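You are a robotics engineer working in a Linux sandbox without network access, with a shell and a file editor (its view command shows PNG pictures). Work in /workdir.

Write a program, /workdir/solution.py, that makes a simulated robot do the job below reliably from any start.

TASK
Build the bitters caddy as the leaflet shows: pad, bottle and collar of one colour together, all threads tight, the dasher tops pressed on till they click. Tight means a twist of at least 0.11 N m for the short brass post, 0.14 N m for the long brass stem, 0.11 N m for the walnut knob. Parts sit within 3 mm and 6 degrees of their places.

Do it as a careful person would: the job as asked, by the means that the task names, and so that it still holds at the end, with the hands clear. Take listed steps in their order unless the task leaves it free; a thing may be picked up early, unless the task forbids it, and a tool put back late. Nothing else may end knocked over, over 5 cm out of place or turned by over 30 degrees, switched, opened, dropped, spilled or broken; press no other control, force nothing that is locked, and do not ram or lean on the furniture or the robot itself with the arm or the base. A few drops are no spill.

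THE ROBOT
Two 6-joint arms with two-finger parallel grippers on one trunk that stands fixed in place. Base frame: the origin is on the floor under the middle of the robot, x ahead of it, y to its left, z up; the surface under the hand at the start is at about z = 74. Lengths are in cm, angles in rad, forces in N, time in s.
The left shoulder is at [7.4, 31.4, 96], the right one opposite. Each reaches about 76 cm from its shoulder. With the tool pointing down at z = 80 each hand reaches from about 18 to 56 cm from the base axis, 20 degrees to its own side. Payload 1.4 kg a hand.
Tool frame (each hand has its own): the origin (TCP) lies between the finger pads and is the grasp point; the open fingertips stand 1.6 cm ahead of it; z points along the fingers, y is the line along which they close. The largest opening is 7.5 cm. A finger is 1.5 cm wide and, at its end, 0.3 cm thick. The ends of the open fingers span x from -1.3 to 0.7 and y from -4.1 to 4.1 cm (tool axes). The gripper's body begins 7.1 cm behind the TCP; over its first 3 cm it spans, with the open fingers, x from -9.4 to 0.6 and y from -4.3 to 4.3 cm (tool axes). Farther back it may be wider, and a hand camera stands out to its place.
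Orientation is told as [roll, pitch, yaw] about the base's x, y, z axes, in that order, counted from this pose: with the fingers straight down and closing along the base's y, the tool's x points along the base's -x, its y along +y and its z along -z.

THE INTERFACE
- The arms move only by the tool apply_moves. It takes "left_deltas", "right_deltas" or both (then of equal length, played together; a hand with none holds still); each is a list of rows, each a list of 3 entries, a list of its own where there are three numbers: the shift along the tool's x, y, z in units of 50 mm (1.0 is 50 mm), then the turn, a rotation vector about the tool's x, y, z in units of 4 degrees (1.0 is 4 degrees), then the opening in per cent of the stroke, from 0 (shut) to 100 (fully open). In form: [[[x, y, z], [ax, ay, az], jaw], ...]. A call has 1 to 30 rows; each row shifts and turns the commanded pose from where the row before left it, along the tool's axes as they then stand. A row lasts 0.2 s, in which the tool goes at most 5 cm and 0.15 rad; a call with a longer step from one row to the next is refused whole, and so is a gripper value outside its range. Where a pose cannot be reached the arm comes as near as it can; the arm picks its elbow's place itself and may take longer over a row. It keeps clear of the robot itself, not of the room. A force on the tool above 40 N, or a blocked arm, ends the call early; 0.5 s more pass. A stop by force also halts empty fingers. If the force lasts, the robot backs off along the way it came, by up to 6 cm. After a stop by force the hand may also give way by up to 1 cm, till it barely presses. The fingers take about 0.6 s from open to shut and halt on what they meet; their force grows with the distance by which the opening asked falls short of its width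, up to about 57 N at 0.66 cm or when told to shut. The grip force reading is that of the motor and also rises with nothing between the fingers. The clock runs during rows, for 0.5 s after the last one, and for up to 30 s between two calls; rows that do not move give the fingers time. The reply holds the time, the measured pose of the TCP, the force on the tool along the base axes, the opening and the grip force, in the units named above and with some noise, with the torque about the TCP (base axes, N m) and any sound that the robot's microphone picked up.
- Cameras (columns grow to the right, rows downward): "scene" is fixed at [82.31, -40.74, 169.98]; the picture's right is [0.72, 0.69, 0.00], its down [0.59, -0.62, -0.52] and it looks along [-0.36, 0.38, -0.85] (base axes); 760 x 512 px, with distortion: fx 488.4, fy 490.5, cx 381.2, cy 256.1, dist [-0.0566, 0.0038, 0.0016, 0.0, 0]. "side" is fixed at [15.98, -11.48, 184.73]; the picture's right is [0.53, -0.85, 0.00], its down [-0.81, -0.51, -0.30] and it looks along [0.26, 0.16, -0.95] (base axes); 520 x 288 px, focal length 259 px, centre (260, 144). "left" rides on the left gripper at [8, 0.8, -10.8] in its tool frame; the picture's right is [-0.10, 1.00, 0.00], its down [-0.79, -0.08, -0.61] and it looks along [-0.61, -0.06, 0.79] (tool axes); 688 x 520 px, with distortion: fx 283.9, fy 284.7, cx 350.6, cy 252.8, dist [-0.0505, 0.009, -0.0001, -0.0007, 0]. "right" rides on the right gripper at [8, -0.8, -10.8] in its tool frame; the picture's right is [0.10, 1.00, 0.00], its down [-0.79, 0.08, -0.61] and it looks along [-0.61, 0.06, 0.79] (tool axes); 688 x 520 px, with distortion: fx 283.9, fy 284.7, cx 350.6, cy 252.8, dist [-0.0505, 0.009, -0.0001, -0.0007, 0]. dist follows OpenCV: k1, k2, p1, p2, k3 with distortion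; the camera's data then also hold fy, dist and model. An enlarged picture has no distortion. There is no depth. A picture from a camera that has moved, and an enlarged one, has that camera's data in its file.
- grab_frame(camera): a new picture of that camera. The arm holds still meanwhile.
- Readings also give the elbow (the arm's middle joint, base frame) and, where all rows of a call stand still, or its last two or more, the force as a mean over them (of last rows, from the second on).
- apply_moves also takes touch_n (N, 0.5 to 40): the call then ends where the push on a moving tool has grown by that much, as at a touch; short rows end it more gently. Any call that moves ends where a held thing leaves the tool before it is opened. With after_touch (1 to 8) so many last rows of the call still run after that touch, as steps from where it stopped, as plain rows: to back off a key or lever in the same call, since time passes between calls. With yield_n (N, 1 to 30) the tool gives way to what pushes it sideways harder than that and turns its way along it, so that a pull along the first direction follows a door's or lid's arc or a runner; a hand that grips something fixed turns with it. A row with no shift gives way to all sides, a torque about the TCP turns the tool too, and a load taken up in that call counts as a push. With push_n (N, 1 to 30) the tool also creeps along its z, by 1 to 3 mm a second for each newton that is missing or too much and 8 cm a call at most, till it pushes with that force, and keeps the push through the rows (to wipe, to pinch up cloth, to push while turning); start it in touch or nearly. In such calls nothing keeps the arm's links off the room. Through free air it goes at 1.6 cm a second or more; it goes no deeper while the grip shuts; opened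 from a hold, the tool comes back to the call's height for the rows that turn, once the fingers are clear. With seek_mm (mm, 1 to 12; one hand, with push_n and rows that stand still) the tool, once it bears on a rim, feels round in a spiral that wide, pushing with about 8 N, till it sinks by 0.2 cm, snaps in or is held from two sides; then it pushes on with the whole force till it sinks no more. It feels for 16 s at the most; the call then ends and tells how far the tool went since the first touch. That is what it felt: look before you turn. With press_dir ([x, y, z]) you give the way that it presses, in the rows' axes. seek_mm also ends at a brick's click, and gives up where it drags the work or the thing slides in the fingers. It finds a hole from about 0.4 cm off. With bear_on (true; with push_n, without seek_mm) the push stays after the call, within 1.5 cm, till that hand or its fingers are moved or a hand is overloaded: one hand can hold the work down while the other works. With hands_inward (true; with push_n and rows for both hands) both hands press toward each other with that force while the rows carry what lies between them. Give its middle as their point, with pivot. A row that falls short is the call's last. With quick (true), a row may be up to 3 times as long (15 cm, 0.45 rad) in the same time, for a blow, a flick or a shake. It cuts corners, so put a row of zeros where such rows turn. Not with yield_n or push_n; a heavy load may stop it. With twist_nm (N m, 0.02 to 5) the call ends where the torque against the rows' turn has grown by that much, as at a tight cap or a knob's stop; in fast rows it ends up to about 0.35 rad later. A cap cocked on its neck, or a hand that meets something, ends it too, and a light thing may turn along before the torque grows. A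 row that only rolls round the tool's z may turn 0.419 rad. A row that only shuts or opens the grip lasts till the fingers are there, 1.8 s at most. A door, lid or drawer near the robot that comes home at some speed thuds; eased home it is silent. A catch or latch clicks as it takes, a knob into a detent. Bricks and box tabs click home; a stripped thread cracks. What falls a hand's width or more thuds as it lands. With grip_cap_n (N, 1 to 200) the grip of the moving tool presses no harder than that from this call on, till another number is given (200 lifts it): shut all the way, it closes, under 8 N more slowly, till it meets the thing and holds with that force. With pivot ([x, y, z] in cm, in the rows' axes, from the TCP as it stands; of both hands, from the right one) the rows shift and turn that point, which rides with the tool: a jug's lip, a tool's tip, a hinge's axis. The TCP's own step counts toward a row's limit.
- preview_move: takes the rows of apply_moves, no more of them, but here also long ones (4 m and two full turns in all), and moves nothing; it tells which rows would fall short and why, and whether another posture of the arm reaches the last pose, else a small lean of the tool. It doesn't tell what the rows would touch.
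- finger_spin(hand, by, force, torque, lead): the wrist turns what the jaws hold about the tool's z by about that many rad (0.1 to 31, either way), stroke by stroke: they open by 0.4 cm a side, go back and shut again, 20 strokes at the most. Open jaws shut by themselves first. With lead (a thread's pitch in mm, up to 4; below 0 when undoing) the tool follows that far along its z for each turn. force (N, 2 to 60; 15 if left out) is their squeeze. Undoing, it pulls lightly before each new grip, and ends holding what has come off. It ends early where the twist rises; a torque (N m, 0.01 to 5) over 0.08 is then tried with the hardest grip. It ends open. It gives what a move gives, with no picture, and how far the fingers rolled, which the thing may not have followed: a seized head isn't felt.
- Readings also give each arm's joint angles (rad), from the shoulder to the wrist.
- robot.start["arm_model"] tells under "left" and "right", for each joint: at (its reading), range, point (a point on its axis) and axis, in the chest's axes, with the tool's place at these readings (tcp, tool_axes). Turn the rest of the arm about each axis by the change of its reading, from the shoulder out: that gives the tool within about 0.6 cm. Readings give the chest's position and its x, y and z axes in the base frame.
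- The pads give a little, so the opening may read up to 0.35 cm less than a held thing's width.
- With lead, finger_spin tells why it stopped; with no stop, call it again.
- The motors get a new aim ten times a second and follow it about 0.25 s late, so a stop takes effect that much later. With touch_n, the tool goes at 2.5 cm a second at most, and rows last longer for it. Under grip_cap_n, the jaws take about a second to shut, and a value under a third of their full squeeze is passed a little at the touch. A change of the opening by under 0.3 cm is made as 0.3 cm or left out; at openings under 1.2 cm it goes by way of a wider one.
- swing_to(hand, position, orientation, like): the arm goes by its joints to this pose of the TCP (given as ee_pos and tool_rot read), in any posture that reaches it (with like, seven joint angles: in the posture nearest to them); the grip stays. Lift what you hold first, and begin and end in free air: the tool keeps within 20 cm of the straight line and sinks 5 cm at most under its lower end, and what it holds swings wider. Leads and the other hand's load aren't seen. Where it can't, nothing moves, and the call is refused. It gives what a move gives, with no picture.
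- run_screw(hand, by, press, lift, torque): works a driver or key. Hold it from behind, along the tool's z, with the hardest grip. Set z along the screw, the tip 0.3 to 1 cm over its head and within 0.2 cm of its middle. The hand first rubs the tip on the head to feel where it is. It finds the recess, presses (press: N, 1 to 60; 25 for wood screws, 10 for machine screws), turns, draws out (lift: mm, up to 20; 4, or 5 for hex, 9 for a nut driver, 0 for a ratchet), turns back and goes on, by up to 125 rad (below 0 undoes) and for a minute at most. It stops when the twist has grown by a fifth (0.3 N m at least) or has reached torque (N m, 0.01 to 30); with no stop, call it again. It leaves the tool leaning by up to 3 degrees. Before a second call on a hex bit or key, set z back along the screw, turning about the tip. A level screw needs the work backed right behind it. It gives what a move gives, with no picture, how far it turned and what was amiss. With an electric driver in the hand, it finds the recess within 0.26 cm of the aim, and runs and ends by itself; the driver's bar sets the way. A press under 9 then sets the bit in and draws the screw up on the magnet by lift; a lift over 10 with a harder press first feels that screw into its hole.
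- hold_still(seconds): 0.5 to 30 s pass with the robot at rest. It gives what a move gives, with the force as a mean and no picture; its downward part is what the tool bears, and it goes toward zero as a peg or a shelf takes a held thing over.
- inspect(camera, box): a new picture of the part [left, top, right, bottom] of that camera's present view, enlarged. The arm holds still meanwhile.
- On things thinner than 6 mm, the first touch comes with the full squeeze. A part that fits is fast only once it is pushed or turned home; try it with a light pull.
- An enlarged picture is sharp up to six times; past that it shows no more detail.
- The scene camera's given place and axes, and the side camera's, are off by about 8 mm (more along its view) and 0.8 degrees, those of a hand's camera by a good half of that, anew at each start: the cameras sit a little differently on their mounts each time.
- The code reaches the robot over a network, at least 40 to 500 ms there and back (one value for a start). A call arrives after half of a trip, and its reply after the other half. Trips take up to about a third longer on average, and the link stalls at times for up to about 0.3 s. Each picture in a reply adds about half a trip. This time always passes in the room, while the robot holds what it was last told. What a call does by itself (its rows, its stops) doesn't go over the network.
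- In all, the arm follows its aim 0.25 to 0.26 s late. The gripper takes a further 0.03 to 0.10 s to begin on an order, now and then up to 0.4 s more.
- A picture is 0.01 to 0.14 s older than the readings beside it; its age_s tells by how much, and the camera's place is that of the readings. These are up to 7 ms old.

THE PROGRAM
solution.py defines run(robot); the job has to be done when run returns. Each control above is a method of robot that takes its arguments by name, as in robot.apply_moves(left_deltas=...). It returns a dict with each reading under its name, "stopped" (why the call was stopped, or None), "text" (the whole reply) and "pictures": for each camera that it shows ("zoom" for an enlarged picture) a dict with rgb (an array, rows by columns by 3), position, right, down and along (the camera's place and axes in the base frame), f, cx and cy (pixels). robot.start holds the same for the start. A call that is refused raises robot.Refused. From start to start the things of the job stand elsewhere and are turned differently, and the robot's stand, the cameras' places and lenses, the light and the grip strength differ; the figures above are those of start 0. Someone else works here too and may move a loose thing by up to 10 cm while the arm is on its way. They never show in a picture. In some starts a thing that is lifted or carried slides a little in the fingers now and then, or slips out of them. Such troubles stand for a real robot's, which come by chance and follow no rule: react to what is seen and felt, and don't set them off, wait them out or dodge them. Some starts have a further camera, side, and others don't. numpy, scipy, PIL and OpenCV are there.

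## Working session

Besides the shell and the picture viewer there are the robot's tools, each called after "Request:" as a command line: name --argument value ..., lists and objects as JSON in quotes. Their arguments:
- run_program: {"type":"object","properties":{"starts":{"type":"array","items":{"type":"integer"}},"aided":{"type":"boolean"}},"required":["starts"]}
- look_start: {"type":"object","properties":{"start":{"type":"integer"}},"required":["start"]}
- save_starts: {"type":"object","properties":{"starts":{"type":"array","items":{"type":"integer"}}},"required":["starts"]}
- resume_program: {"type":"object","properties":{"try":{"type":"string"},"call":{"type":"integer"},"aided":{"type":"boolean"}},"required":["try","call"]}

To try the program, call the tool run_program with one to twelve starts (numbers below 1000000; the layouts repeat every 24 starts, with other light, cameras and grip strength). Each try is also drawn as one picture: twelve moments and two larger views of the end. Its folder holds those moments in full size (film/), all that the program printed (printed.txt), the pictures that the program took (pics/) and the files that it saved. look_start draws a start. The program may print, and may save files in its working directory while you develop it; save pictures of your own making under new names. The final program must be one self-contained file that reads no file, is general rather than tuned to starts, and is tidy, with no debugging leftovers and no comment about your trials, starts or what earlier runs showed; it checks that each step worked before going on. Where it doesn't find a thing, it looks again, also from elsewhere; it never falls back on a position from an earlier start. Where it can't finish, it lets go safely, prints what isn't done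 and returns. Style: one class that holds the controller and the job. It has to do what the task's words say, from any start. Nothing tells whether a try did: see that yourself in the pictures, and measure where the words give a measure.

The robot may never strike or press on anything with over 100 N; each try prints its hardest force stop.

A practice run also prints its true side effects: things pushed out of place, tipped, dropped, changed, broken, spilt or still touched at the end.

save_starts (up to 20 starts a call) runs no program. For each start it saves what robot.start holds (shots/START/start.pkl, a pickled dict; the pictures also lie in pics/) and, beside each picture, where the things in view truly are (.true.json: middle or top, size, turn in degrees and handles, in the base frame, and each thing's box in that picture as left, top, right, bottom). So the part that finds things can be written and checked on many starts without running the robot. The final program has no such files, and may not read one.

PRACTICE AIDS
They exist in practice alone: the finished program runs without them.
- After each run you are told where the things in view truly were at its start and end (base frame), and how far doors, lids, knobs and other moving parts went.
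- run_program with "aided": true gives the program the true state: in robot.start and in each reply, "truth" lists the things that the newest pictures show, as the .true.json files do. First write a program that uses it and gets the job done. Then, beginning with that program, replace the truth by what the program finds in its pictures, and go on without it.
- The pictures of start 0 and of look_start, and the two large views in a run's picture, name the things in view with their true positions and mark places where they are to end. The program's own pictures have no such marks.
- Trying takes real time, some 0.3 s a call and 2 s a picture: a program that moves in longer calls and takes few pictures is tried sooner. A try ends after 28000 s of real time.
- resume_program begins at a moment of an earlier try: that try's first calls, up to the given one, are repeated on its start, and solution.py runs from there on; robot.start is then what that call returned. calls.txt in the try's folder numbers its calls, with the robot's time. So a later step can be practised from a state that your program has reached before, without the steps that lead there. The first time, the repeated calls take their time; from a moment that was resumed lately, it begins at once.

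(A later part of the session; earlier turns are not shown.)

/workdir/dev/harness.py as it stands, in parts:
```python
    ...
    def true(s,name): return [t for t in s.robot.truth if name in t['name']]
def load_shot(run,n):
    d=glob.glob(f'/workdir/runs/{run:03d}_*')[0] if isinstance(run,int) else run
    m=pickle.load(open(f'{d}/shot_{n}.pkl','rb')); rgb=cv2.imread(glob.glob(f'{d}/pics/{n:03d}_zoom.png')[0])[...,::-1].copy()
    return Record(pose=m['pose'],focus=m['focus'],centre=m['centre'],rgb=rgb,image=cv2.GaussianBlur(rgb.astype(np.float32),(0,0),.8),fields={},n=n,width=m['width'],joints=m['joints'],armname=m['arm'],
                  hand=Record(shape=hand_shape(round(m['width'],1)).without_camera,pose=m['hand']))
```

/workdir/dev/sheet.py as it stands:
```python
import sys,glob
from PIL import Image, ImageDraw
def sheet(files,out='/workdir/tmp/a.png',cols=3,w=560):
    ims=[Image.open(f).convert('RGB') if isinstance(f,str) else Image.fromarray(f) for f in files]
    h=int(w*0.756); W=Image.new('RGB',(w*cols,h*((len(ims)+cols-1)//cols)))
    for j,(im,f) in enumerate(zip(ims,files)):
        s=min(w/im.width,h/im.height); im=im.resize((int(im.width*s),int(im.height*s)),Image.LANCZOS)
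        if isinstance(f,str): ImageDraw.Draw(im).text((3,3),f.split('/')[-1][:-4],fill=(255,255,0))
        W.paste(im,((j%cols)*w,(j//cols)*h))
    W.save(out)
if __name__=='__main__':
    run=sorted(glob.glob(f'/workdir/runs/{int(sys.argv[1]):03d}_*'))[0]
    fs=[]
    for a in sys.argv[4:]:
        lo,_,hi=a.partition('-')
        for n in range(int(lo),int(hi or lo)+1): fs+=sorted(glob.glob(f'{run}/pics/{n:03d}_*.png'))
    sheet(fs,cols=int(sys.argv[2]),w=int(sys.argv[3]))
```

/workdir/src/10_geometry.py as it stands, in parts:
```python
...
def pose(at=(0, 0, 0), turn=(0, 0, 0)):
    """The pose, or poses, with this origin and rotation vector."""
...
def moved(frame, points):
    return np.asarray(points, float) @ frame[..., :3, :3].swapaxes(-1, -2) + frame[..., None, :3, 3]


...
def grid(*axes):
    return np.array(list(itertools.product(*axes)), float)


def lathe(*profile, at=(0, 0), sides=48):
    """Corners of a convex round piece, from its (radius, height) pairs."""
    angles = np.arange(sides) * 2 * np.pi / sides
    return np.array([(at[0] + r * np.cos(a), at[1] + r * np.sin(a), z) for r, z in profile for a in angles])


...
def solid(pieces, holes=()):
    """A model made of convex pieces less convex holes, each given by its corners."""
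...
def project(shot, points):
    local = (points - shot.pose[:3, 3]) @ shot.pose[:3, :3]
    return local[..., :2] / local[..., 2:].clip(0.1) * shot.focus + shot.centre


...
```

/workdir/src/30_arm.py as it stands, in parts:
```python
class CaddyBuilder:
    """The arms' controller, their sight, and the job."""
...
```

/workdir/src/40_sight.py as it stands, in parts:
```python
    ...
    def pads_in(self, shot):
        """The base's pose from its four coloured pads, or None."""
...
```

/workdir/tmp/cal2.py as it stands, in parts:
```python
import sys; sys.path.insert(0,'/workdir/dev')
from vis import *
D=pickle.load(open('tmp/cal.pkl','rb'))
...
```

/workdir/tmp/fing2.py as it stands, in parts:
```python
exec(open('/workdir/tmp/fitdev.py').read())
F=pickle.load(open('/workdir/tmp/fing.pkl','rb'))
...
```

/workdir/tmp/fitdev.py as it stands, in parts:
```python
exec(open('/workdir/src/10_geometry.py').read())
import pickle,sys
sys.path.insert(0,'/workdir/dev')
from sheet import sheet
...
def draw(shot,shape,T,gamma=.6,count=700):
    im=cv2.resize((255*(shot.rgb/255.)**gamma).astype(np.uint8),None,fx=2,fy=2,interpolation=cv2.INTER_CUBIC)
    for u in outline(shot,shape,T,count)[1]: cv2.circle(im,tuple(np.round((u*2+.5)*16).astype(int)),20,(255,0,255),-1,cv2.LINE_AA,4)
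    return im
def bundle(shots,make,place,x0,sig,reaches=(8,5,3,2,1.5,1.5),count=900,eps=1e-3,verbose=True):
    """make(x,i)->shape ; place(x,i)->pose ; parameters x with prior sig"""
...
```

Request:
run_program --starts '[0]' --aided true

```text
start 0: the program ran to its end; ended at 151 s after 78 calls; force stops 0; side effects: none; picture: runs/012_start0/film.png
truly, at the start (base frame, cm): marble caddy base middle [43.2, 9.0, 75.4], turned 157.0 degrees; walnut gallery plate middle [58.6, -26.2, 75.4], turned -87.0 degrees; orange bitters bottle middle [61.3, 38.3, 79.9], turned -90.0 degrees; orange neck collar middle [46.7, 47.4, 75.0], turned -41.0 degrees; red bitters bottle middle [61.3, 50.7, 79.9], turned -90.0 degrees; red neck collar middle [56.3, 30.8, 75.0], turned 93.0 degrees; green bitters bottle middle [61.3, 32.1, 79.9], turned -90.0 degrees; green neck collar middle [52.8, 50.7, 75.0], turned -90.0 degrees; blue bitters bottle middle [61.3, 44.5, 79.9], turned -90.0 degrees; blue neck collar middle [50.6, 36.5, 75.0], turned 147.0 degrees; short brass post middle [57.7, -38.2, 77.6], turned -87.0 degrees; long brass stem middle [63.2, -37.9, 78.4], turned -87.0 degrees; walnut knob middle [47.2, -39.3, 75.8], turned -87.0 degrees; steel dasher top middle [27.2, 38.8, 75.5], turned 37.0 degrees; steel dasher top middle [45.3, 35.2, 76.0], turned -90.0 degrees; steel dasher top middle [35.4, -24.6, 75.5], turned 101.0 degrees
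truly, at the end (base frame, cm): marble caddy base middle [43.2, 9.0, 75.4], turned 157.0 degrees; walnut gallery plate middle [58.6, -26.2, 75.4], turned -87.0 degrees; orange bitters bottle middle [61.3, 38.3, 79.9], turned -90.0 degrees; orange neck collar middle [46.7, 47.4, 75.0], turned -41.0 degrees; red bitters bottle middle [61.3, 50.7, 79.9], turned -90.0 degrees; red neck collar middle [56.3, 30.8, 75.0], turned 93.0 degrees; green bitters bottle middle [61.3, 32.1, 79.9], turned -90.0 degrees; green neck collar middle [52.8, 50.7, 75.0], turned -90.0 degrees; blue bitters bottle middle [61.3, 44.5, 79.9], turned -90.0 degrees; blue neck collar middle [50.6, 36.5, 75.0], turned 147.0 degrees; short brass post middle [57.7, -38.2, 77.6], turned -87.0 degrees; long brass stem middle [63.2, -37.9, 78.4], turned -87.0 degrees; walnut knob middle [47.2, -39.3, 75.8], turned -87.0 degrees; steel dasher top middle [27.2, 38.8, 75.5], turned 37.0 degrees; steel dasher top middle [45.3, 35.2, 76.0], turned -90.0 degrees; steel dasher top middle [35.4, -24.6, 75.5], turned 101.0 degrees
[5] tip 7.5 1
[6] tip 7.5 -1
[9] fingers 0.2760039 [ 0.39   0.116  0.104 -0.091 -0.036  0.086]
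[10] tip 5 1
[11] tip 5 -1
[14] tip 2.5 1
[15] tip 2.5 -1
[18] tip 1.3 1
[19] tip 1.3 -1
[22] base [ 44.18    5.682  74.554  -4.656   8.574 157.688]
[24] view [-0.552 -0.224  0.121 -5.685 -1.927  0.003]
[26] view [-0.673 -0.137  0.186 -6.041 -2.455  0.12 ]
[26] cal 0.20254147599999994 17 [ 42.484   9.78   74.      0.      0.    154.467]
[28] view [ 0.082 -0.188  0.085 -0.886 -1.13   0.236]
[30] none
[32] view [-0.131  0.271 -0.094 -0.531 -0.915  0.23 ]
[35] view [-0.279 -0.452  0.072 -0.438  0.037 -0.126]
[37] view [ 0.041  0.26  -0.126  0.002 -0.484  0.349]
[39] none
[44] tip 7.5 1
[45] tip 7.5 -1
[48] fingers 0.32320237 [ 0.389  0.664  0.608  0.03  -0.051 -0.303]
[49] tip 5 1
[50] tip 5 -1
[53] tip 2.5 1
[54] tip 2.5 -1
[57] tip 1.3 1
[58] tip 1.3 -1
[61] base [ 42.825   7.959  74.054   3.173   3.529 157.907]
[63] none
[65] view [ 0.802 -1.839  0.169 -1.422  2.464  3.095]
[65] cal 0.6044114269999996 21 [ 42.938  10.076  74.      0.      0.    157.667]
[67] none
[69] none
[71] none
[74] none
[76] none
[78] view [-0.083  0.079  0.009  0.631 -0.344 -0.246]
[78] cal 0.709913416 24 [ 42.947  10.056  74.      0.      0.    157.824]
[[-0.325  0.442 -0.538  5.167  3.767 -1.13   1.063 -0.164 -0.329  0.114  0.192  0.188  0.056 -0.039  0.03 ]
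 [ 1.131  0.222 -0.314 -2.776  0.644  0.887 -1.063  0.164 -0.217 -0.109 -0.253  0.064 -0.127 -0.011  0.029]]
[[ 1.278  1.329 -1.156 -0.642  0.571 -0.061]
 [-0.655 -1.759  1.855  0.393  0.445 -0.123]
 [ 0.13  -1.312  0.267  0.147 -0.26  -0.081]
 [ 0.17   0.519 -0.238 -0.467 -0.197  0.124]
 [-0.266  0.208 -0.234 -0.17  -0.1    0.127]
 [-0.492 -0.455  1.23  -0.02  -0.015 -0.234]
 [ 0.14   0.789 -0.955  0.134  0.108  0.271]
 [-0.726  0.308 -0.515 -0.284  0.061  0.297]
 [ 0.937 -0.329  0.599  0.103  0.212 -0.077]
 [-0.073  0.015 -0.05   0.201 -0.206 -0.167]]
[78] ===== calibrated t=150 cpu=4
```

```bash
cd /workdir; cat > dev/show.py <<'E'
import sys,glob,os
from sheet import sheet
run=sorted(glob.glob(f'/workdir/runs/{int(sys.argv[1].split(":")[0]):03d}_start'+(sys.argv[1].split(':')[1] if ':' in sys.argv[1] else '*')))[0]
fs=[]
for a in sys.argv[4:]:
    raw=a.endswith('r'); lo,_,hi=a.rstrip('r').partition('-')
    for n in range(int(lo),int(hi or lo)+1):
        f=f'{run}/fit_{n:04d}.jpg'
        fs+=[f] if os.path.exists(f) and not raw else sorted(glob.glob(f'{run}/pics/{n:03d}_*.png'))
sheet(fs,cols=int(sys.argv[2]),w=int(sys.argv[3]))
E
python3 dev/show.py 12 4 450 5 6 9 14 22 26 30 39 63 67 69 71
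```

```text
(no output)
```

View /workdir/tmp/a.png

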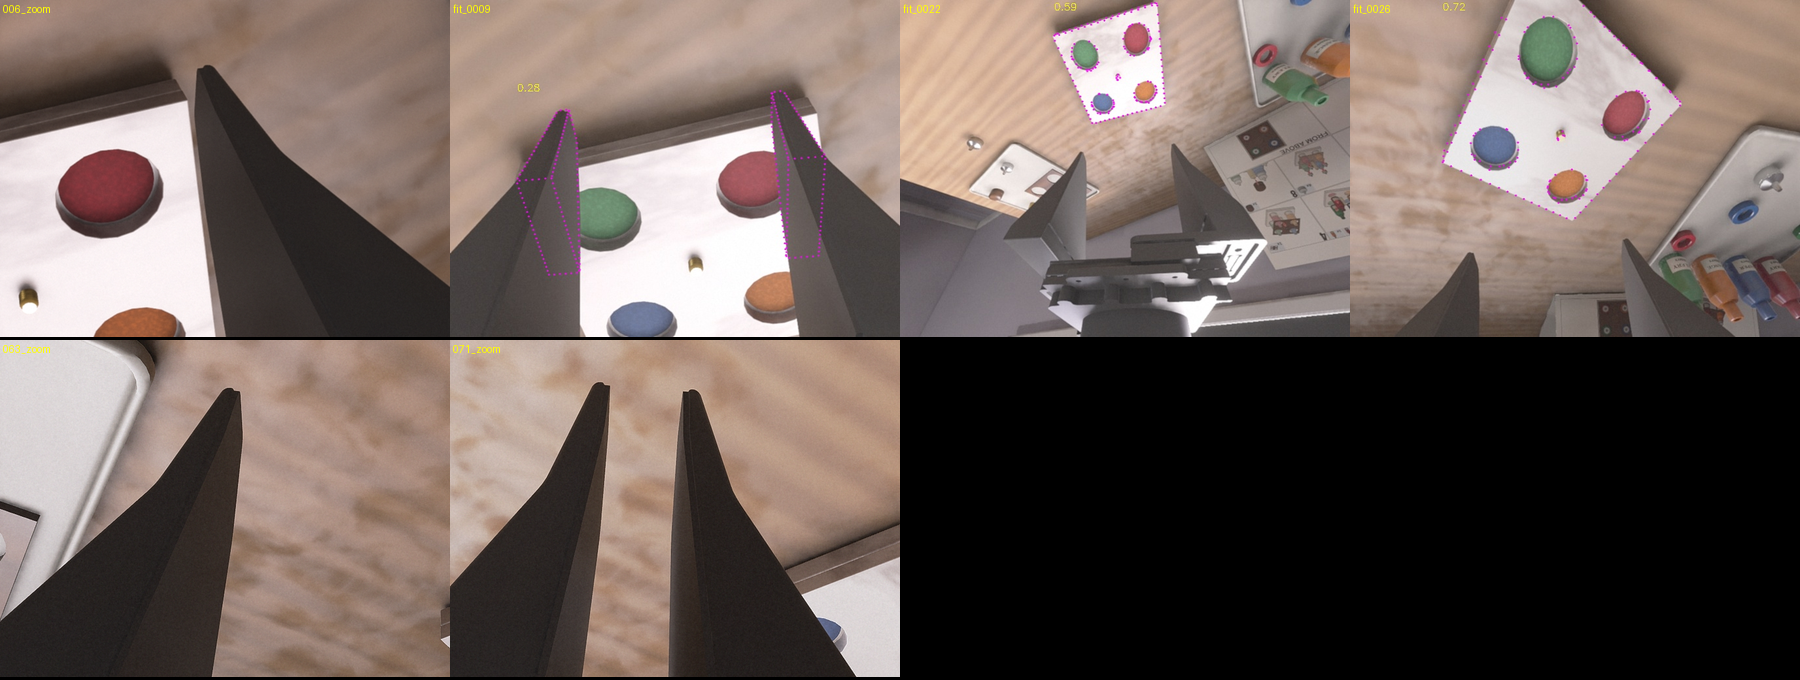

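```bash
cd /workdir; ls runs/012_start0/pics/*.png | xargs -n1 basename | tr '\n' ' '; echo; ls runs/012_start0/shot_* | xargs -n1 basename | sort -t_ -k2 -n | tr '\n' ' '; head -8 runs/012_start0/calls.txt; cat runs/012_start0/pics/006_zoom.json
```

```text
000_left.png 000_right.png 000_scene.png 000_side.png 006_zoom.png 007_zoom.png 011_zoom.png 012_zoom.png 013_zoom.png 017_zoom.png 018_zoom.png 021_zoom.png 022_zoom.png 026_zoom.png 029_zoom.png 032_zoom.png 035_zoom.png 037_zoom.png 040_zoom.png 044_zoom.png 047_zoom.png 049_zoom.png 056_zoom.png 057_zoom.png 061_zoom.png 062_zoom.png 063_zoom.png 066_zoom.png 068_zoom.png 071_zoom.png 072_zoom.png 076_zoom.png 079_zoom.png 081_zoom.png 084_zoom.png 086_zoom.png 089_zoom.png 093_zoom.png 096_zoom.png 098_zoom.png 
shot_5.pkl shot_6.pkl shot_9.pkl shot_10.pkl shot_11.pkl shot_14.pkl shot_15.pkl shot_18.pkl shot_19.pkl shot_22.pkl shot_24.pkl shot_26.pkl shot_28.pkl shot_30.pkl shot_32.pkl shot_35.pkl shot_37.pkl shot_39.pkl shot_44.pkl shot_45.pkl shot_48.pkl shot_49.pkl shot_50.pkl shot_53.pkl shot_54.pkl shot_57.pkl shot_58.pkl shot_61.pkl shot_63.pkl shot_65.pkl shot_67.pkl shot_69.pkl shot_71.pkl shot_74.pkl shot_76.pkl shot_78.pkl 1 3.8 s apply_moves
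2 7.9 s apply_moves
3 9.2 s apply_moves
4 10.6 s apply_moves
5 11.0 s inspect
6 11.6 s inspect
7 13.3 s apply_moves
8 14.6 s apply_moves
{"position": [23.07, 19.49, 99.5], "right": [0.5619, 0.8272, -0.0072], "down": [0.6633, -0.4453, 0.6015], "along": [0.4943, -0.3428, -0.7989], "f": 1182.0, "cx": 4.6, "cy": 239.9, "age_s": 0.028}
```

```bash
cd /workdir; python3 - <<'E'
s=open('dev/harness.py').read()
s=s.replace("rgb=cv2.imread(glob.glob(f'{d}/pics/{n:03d}_zoom.png')[0])[...,::-1].copy()","rgb=cv2.imread(raw_file(d,n))[...,::-1].copy()")
s=s.replace("def load_shot(","""def raw_file(d,n):
    ns=sorted(int(f.split('_')[-1][:-4]) for f in glob.glob(d+'/shot_*.pkl')); ps=sorted(glob.glob(d+'/pics/*_zoom.png'),key=lambda f:int(os.path.basename(f).split('_')[0]))
    return ps[ns.index(n)-len(ns)] if n in ns else None
def load_shot(""")
open('dev/harness.py','w').write(s)
s=open('dev/show.py').read()
s=s.replace("from sheet import sheet","from sheet import sheet\nfrom harness import raw_file")
s=s.replace("sorted(glob.glob(f'{run}/pics/{n:03d}_*.png'))","[x for x in [raw_file(run,n)] if x]")
s=s.replace("sheet(fs,","names=[os.path.basename(f) for f in fs]; print(names)\nsheet(fs,")
open('dev/show.py','w').write(s)
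s=open('tmp/fitdev.py').read()
s=s.replace("exec(open('/workdir/src/10_geometry.py').read())\nimport pickle,sys\nsys.path.insert(0,'/workdir/dev')","import sys; sys.path.insert(0,'/workdir/dev')\nfrom harness import *")
open('tmp/fitdev.py','w').write(s)
E
cat > tmp/fing3.py <<'E'
exec(open('/workdir/tmp/fitdev.py').read())
ns=[5,6,9,10,11,14,15,44,45,48,49,50,53,54]
shots=[load_shot(12,n) for n in ns]; W=[s.width for s in shots]; A=[int(n>40) for n in ns]
for s,n in zip(shots,ns): s.pose=inv(s.hand.pose)@s.pose
for s,a in zip(shots,A): s.pose=shots[3 if a==0 else 10].pose
@lru_cache(None)
def hand(w,xb,xk,t0,zk,tk,tb,x4,inn,dw):
    def sec(z,x,t): return grid([.65,x],[w/2+dw+inn*(1.6-z),w/2+t],[z])
    A=np.vstack([sec(1.6,xb,t0),sec(zk,xk,tk)]);B=np.vstack([sec(zk,xk,tk),sec(-4.,x4,tb)])
    return solid([A,B,A*[1,-1,1],B*[1,-1,1]])
x0=[0]*12+[-.3,-2.3,.28,-1.05,.76,2.2,-4.6,0.0,0]
sig=[.2,.2,.2,.01,.01,.01]*2+[.3,.3,.1,.3,.3,1,1,.02,1e-4]
pl=lambda x,i:pose(x[6*A[i]:][:3],x[6*A[i]:][3:6])
x,s=bundle(shots,lambda x,i:hand(W[i],*x[12:]),pl,x0,sig,reaches=(14,10,8,5,3,2,1.5,1.5),count=700)
print(x,s)
sheet([draw(shots[i],hand(W[i],*x[12:]),pl(x,i),.45) for i in (1,7,9,12)],cols=2,w=800)
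E
python3 tmp/fing3.py
```

```text
support [0.3, 0.28, 0.3, 0.26, 0.27, 0.25, 0.27, 0.34, 0.36, 0.36, 0.33, 0.33, 0.32, 0.33]
[ 0.032  0.005 -0.035 -0.001 -0.     0.001  0.087 -0.011 -0.242  0.006  0.011 -0.007 -0.554 -2.529  0.267 -1.101  0.754  1.969 -3.053 -0.006  0.   ] [0.004 0.001 0.008 0.    0.002 0.001 0.004 0.001 0.007 0.    0.002 0.001 0.016 0.018 0.004 0.012 0.003 0.009 0.091 0.001 0.   ]
```

View /workdir/tmp/a.png

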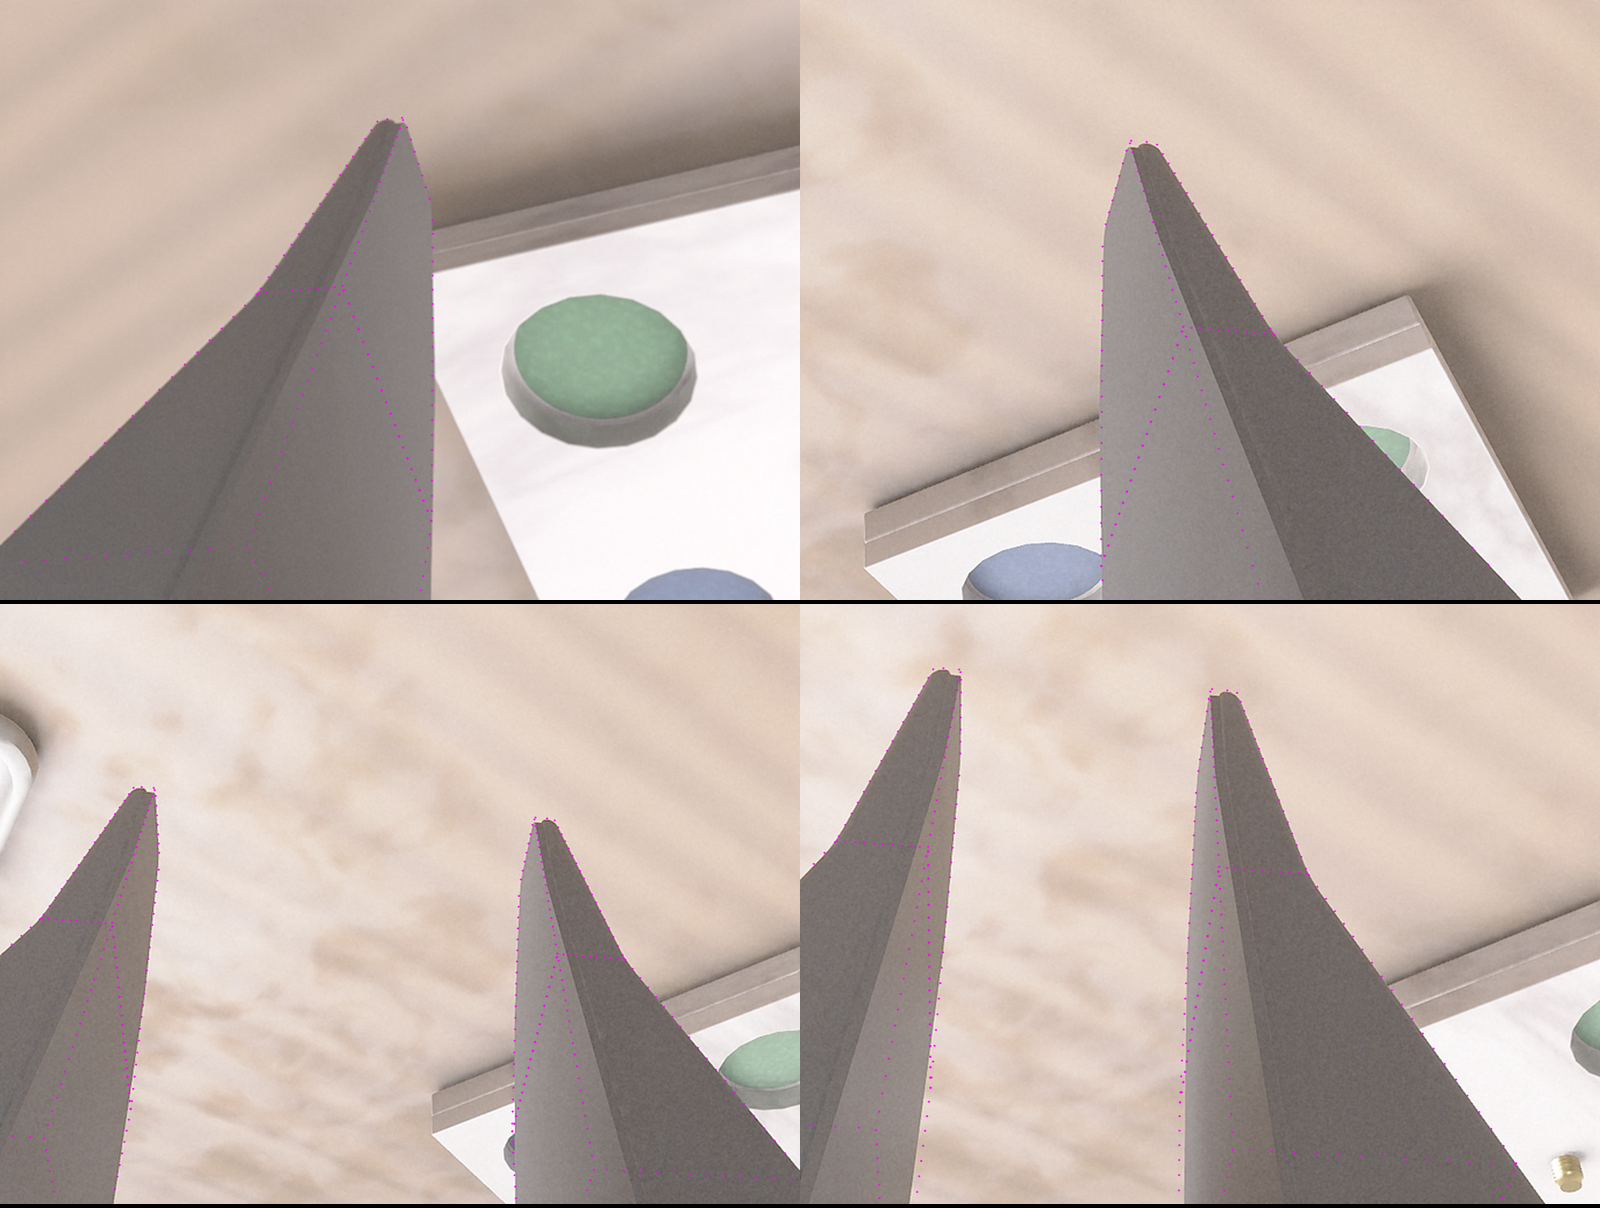

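```bash
cd /workdir; sed -i 's/^x0=.*/x0=[0]*6+[.08,0,-.2,0,0,0]+[-.35,-1.9,.28,-1.1,.76,2.0,-3.6,0.045,0]/; s/,.02,1e-4\]/,.01,.03]/' tmp/fing3.py; python3 tmp/fing3.py
```

```text
support [0.48, 0.39, 0.45, 0.44, 0.4, 0.42, 0.43, 0.46, 0.32, 0.54, 0.5, 0.5, 0.5, 0.47]
[ 0.037  0.002 -0.322 -0.001 -0.008 -0.     0.088 -0.009 -0.534  0.006  0.002 -0.007 -0.587 -2.981  0.325 -0.847  0.751  2.06  -5.456  0.059 -0.065] [0.004 0.001 0.008 0.    0.001 0.    0.004 0.001 0.007 0.    0.001 0.    0.022 0.013 0.003 0.009 0.003 0.004 0.141 0.001 0.002]
```

View /workdir/tmp/a.png

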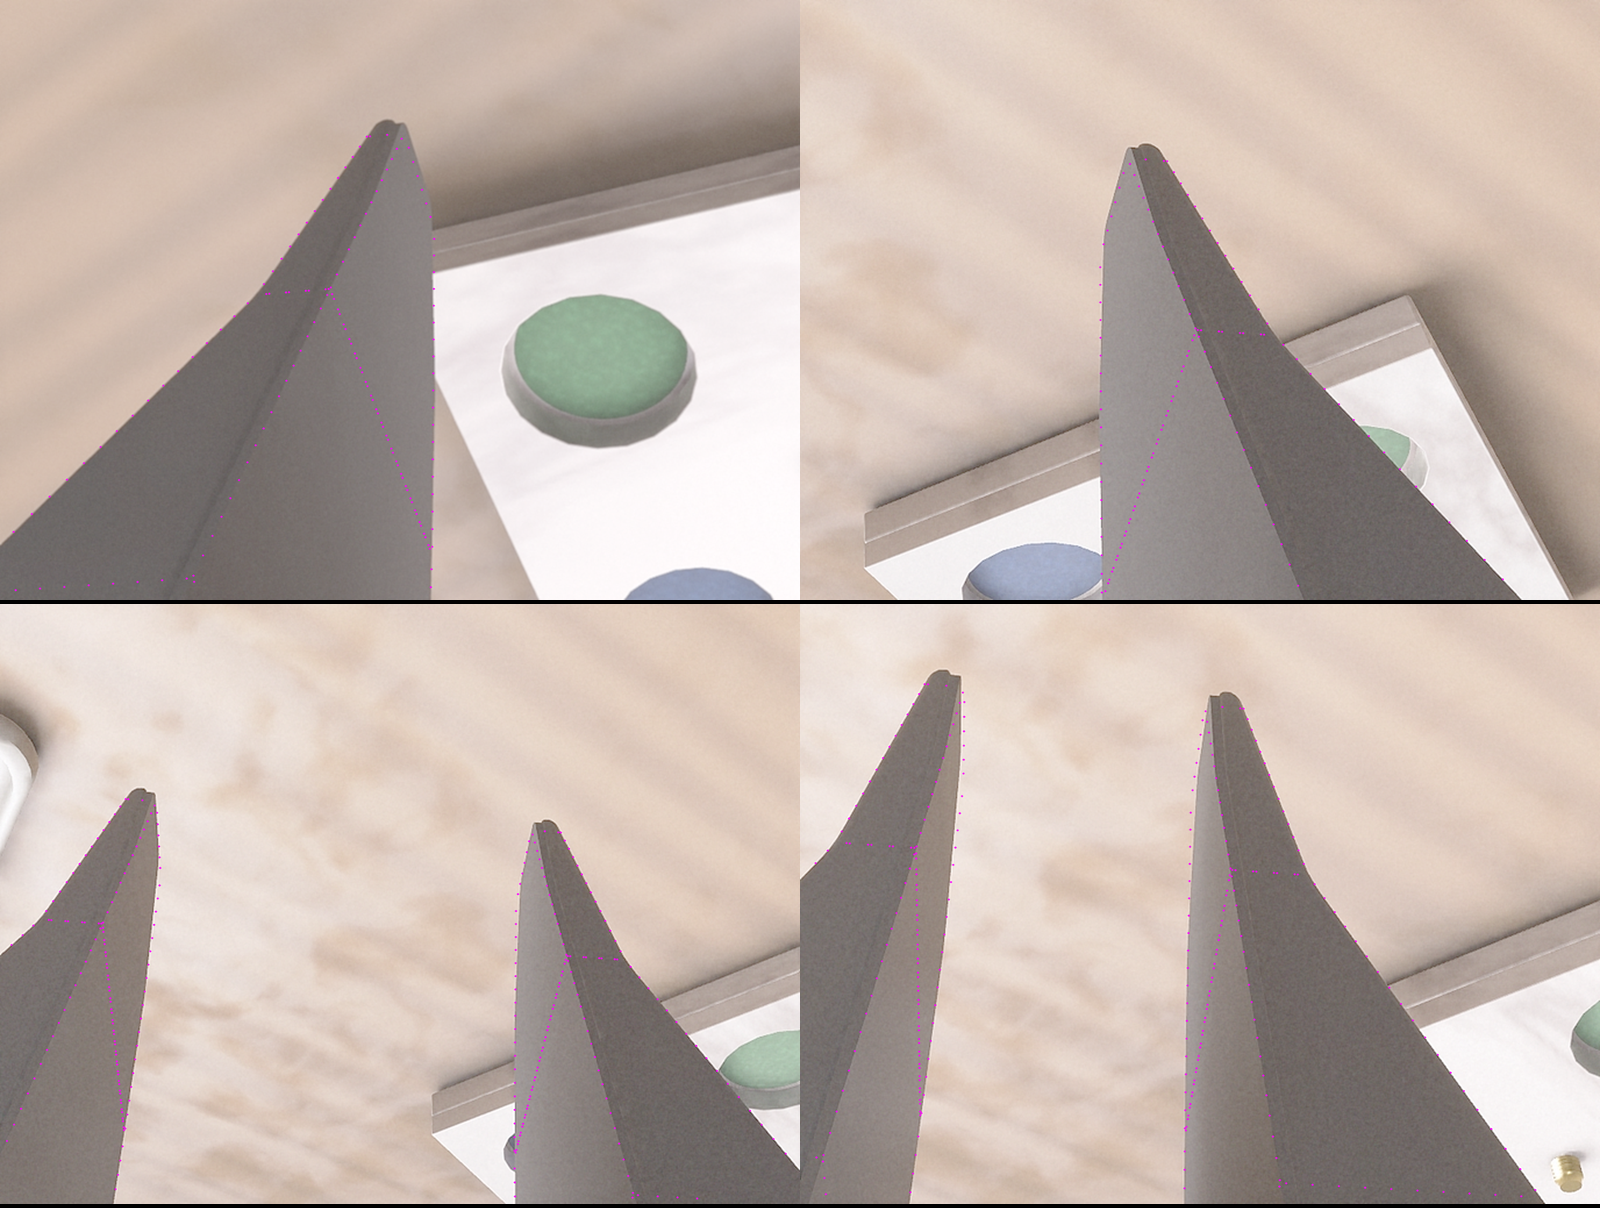

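```bash
cd /workdir; python3 - <<'E'
s=open('tmp/fing3.py').read()
a=s.index('@lru_cache'); b=s.index('pl=lambda')
s=s[:a]+'''@lru_cache(None)
def hand(w,xb,xk,t0,tk,inn,dw):
    def sec(z,x,t): return grid([.65,x],[w/2+dw+inn*(1.6-z),w/2+t],[z])
    A=np.vstack([sec(1.6,xb,t0),sec(0.2,xk,tk)])
    return solid([A,A*[1,-1,1]])
x0=[0.03,0,-.06,0,0,0]+[.08,0,-.27,0,0,0]+[-.3,-1.4,.28,.53,0.04,0]
sig=[.2,.2,.2,.003,.003,.003]*2+[.3,.3,.1,.3,.02,.03]
'''+s[b:].replace('(14,10,8,5,3,2,1.5,1.5)','(5,4,3,2,2,1.5,1.5)').replace('count=700','count=500')
s=s.replace("sheet([draw(shots[i],hand(W[i],*x[12:]),pl(x,i),.45) for i in (1,7,9,12)],cols=2,w=800)","""def crop(i):
    im=draw(shots[i],hand(W[i],*x[12:]),pl(x,i),.45); u=project(shots[i],moved(pl(x,i),hand(W[i],*x[12:]).cloud))*2; u=u[(u[:,0]>0)&(u[:,0]<1376)]; a=(u.min(0)-30).clip(0).astype(int); b=(u.max(0)+30).astype(int); return im[a[1]:b[1],a[0]:b[0]]
sheet([crop(i) for i in (1,7,12)],cols=3,w=600)""")
open('tmp/fing4.py','w').write(s)
E
python3 tmp/fing4.py
```

```text
support [0.48, 0.47, 0.45, 0.4, 0.43, 0.39, 0.4, 0.5, 0.47, 0.49, 0.49, 0.47, 0.53, 0.52]
[ 0.033  0.002 -0.047 -0.001 -0.    -0.     0.092 -0.011 -0.259  0.005  0.002 -0.006 -0.465 -1.753  0.269  0.522  0.003 -0.004] [0.004 0.002 0.007 0.001 0.002 0.001 0.004 0.001 0.006 0.001 0.002 0.001 0.011 0.011 0.002 0.002 0.001 0.001]
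```

View /workdir/tmp/a.png

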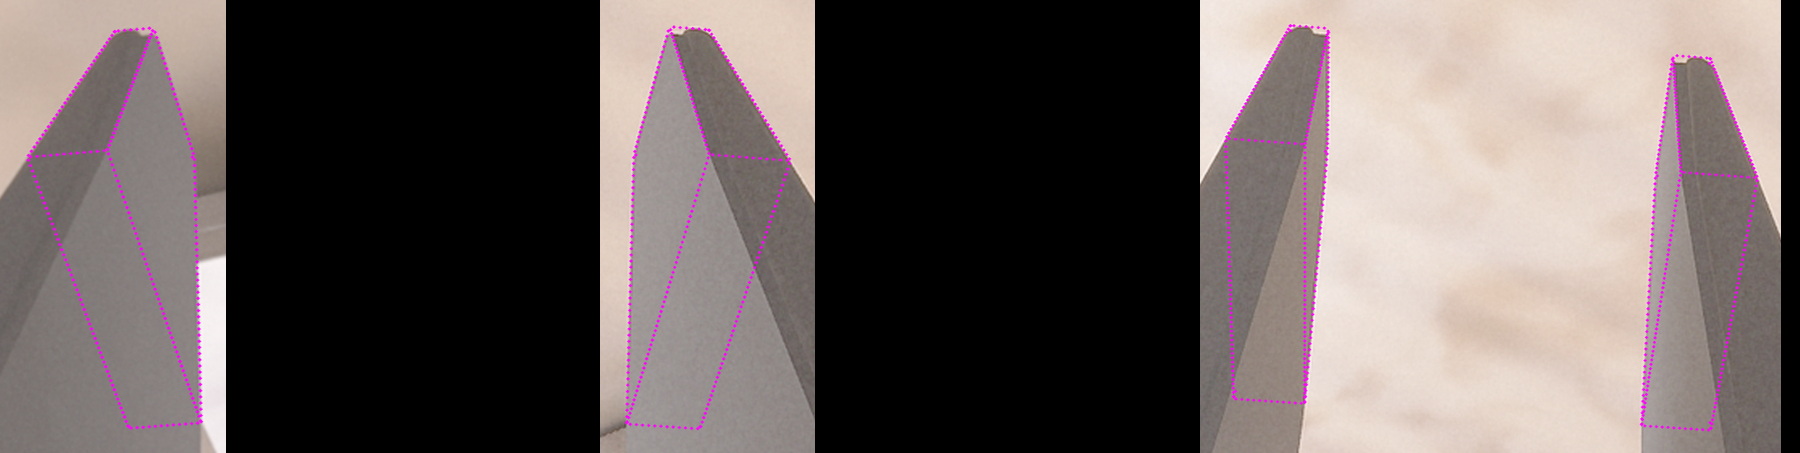

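```bash
cd /workdir; python3 dev/show.py 12 4 450 30 39 63 67 69 71 74 76
```

```text
['037_zoom.png', '049_zoom.png', '079_zoom.png', '084_zoom.png', '086_zoom.png', '089_zoom.png', '093_zoom.png', '096_zoom.png']
```

View /workdir/tmp/a.png

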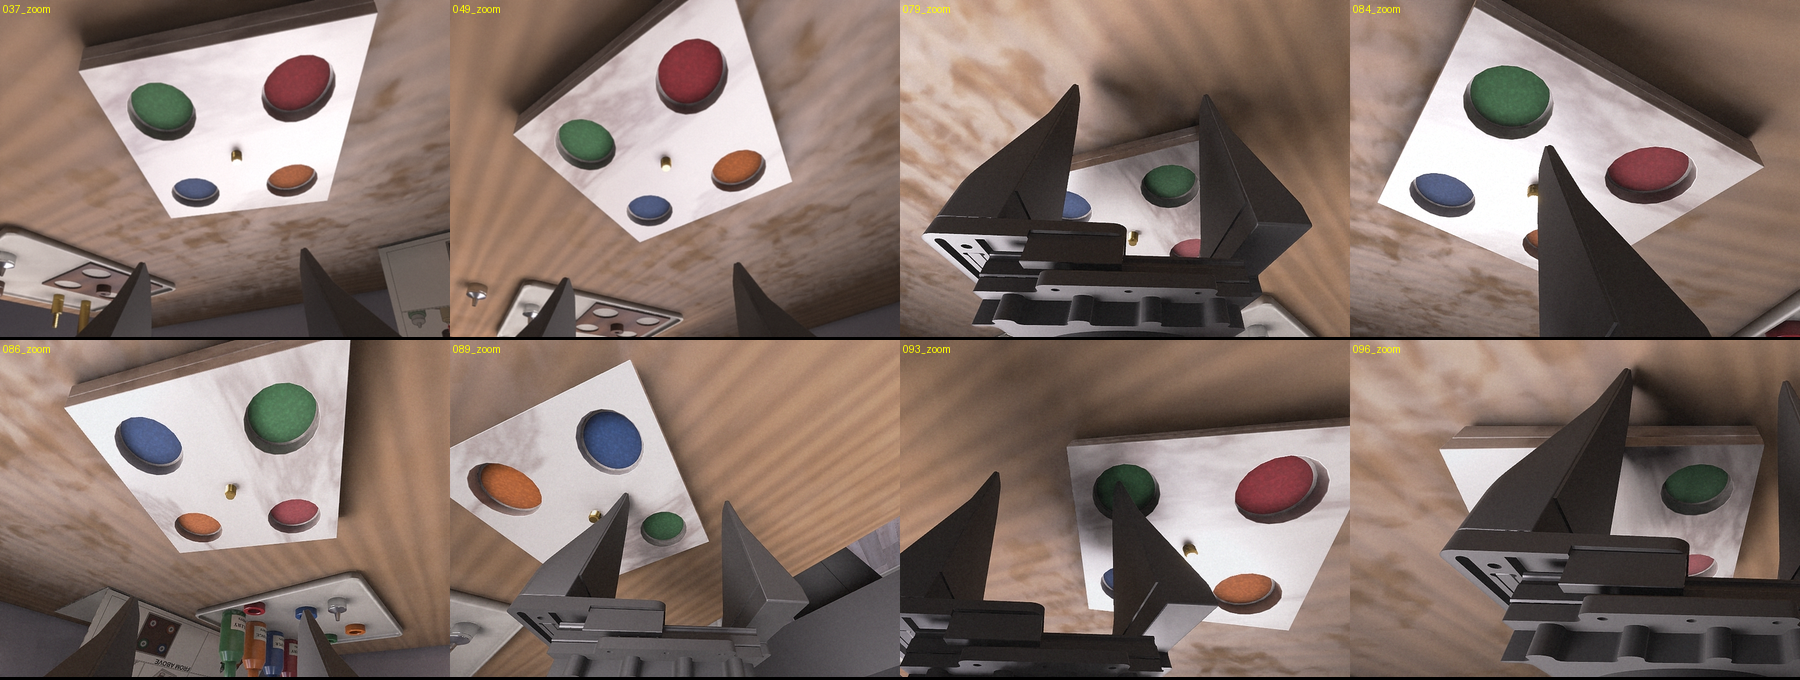

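```bash
cd /workdir; cat > tmp/base1.py <<'E'
exec(open('/workdir/tmp/fitdev.py').read())
caddy.HUES['orange']=(24,12,.52)
B=CaddyBuilder.__new__(CaddyBuilder)
shots=[];T=[]
for n in (24,26,28,30,32,35,37,39,65,69,78):
    s=load_shot(12,n); r=B.pads_in(s)
    if r is None: print('no',n); continue
    t,sh=B.fit(s,SHAPES['base'],r,[2]*3+[.1]*3,[s.hand],reaches=(14,9,6,4,2.5,1.5)); print(n,round(sh,2),end='; ')
    if sh>.3: shots.append(s);T.append(t)
@lru_cache(None)
def base(a,r,zp,rp,zb,rs,zs):
    return solid([grid([-7.5,7.5],[-7.5,7.5],[zb,2]),lathe((rs,2),(rs,zs-.07),(rs-.07,zs))],[lathe((rp,zp),(r,2),at=(a*i,a*j)) for i in(1,-1) for j in (1,-1)])
N=len(shots); x0=[4.1,2.1,1.3,1.95,0,.3,2.8]+[0]*6*N; sig=[.2]*7+[1,1,1,.05,.05,.05]*N
pl=lambda x,i:T[i]@pose(x[7+6*i:][:3],x[7+6*i:][3:6])
x,s=bundle(shots,lambda x,i:base(*x[:7]),pl,x0,sig,reaches=(5,4,3,2,2,1.5,1.5),count=1500)
print(x[:7],s[:7])
def crop(i):
    im=draw(shots[i],base(*x[:7]),pl(x,i),.8,1200); u=project(shots[i],moved(pl(x,i),base(*x[:7]).cloud))*2; a=(u.min(0)-10).clip(0).astype(int); b=(u.max(0)+10).astype(int); return im[a[1]:b[1],a[0]:b[0]]
sheet([crop(i) for i in (3,-2)],cols=2,w=900)
E
python3 tmp/base1.py
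```

```text
24 0.74; 26 0.72; 28 0.62; no 30
32 0.75; 35 0.72; 37 0.69; no 39
65 0.75; 69 0.77; 78 0.75; support [0.89, 0.95, 0.94, 0.92, 0.91, 0.95, 0.95, 0.95, 0.95]
[4.102 2.068 1.225 1.891 0.272 0.367 2.786] [0.001 0.001 0.005 0.002 0.008 0.005 0.013]Traceback (most recent call last):
  File "/workdir/tmp/base1.py", line 19, in <module>
    sheet([crop(i) for i in (3,-2)],cols=2,w=900)
           ~~~~^^^
  File "/workdir/tmp/base1.py", line 18, in crop
    im=draw(shots[i],base(*x[:7]),pl(x,i),.8,1200); u=project(shots[i],moved(pl(x,i),base(*x[:7]).cloud))*2; a=(u.min(0)-10).clip(0).astype(int); b=(u.max(0)+10).astype(int); return im[a[1]:b[1],a[0]:b[0]]
                                  ~~^^^^^
  File "/workdir/tmp/base1.py", line 14, in <lambda>
    pl=lambda x,i:T[i]@pose(x[7+6*i:][:3],x[7+6*i:][3:6])
                       ~~~~^^^^^^^^^^^^^^^^^^^^^^^^^^^^^^
  File "/workdir/dev/caddy.py", line 23, in pose
    at, turn = np.broadcast_arrays(np.array(at, float), np.array(turn, float))
               ~~~~~~~~~~~~~~~~~~~^^^^^^^^^^^^^^^^^^^^^^^^^^^^^^^^^^^^^^^^^^^^
    shape = _broadcast_shape(*args)
    b = np.broadcast(*args[:32])
ValueError: shape mismatch: objects cannot be broadcast to a single shape.  Mismatch is between arg 0 with shape (3,) and arg 1 with shape (2,).
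```

View /workdir/tmp/a.png

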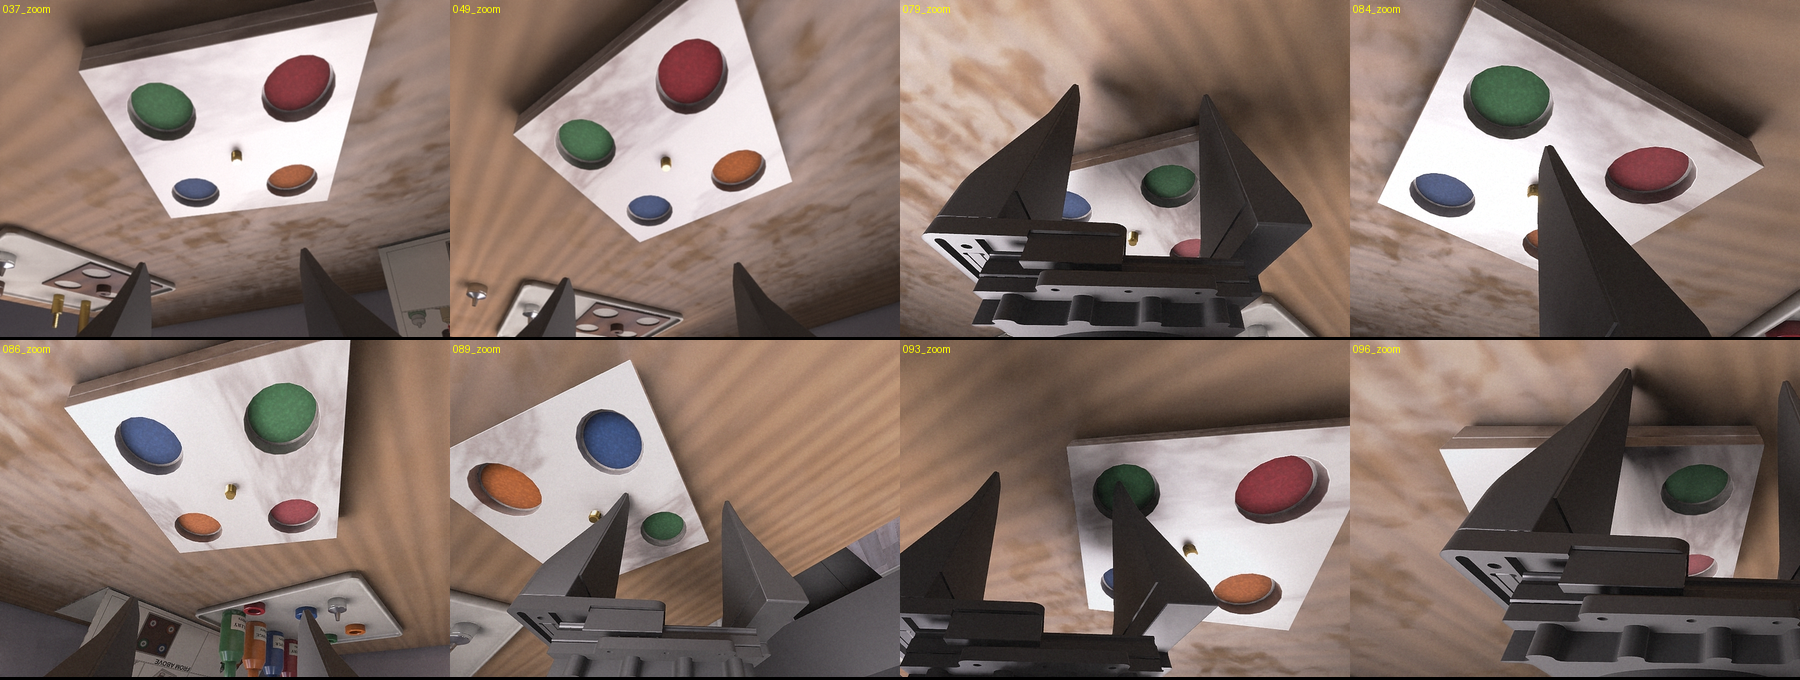

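```bash
cd /workdir; sed -i 's/for i in (3,-2)/for i in (0,7)/' tmp/base1.py; python3 tmp/base1.py | tail -1
```

```text
[4.102 2.068 1.225 1.891 0.272 0.367 2.786] [0.001 0.001 0.005 0.002 0.008 0.005 0.013]
```

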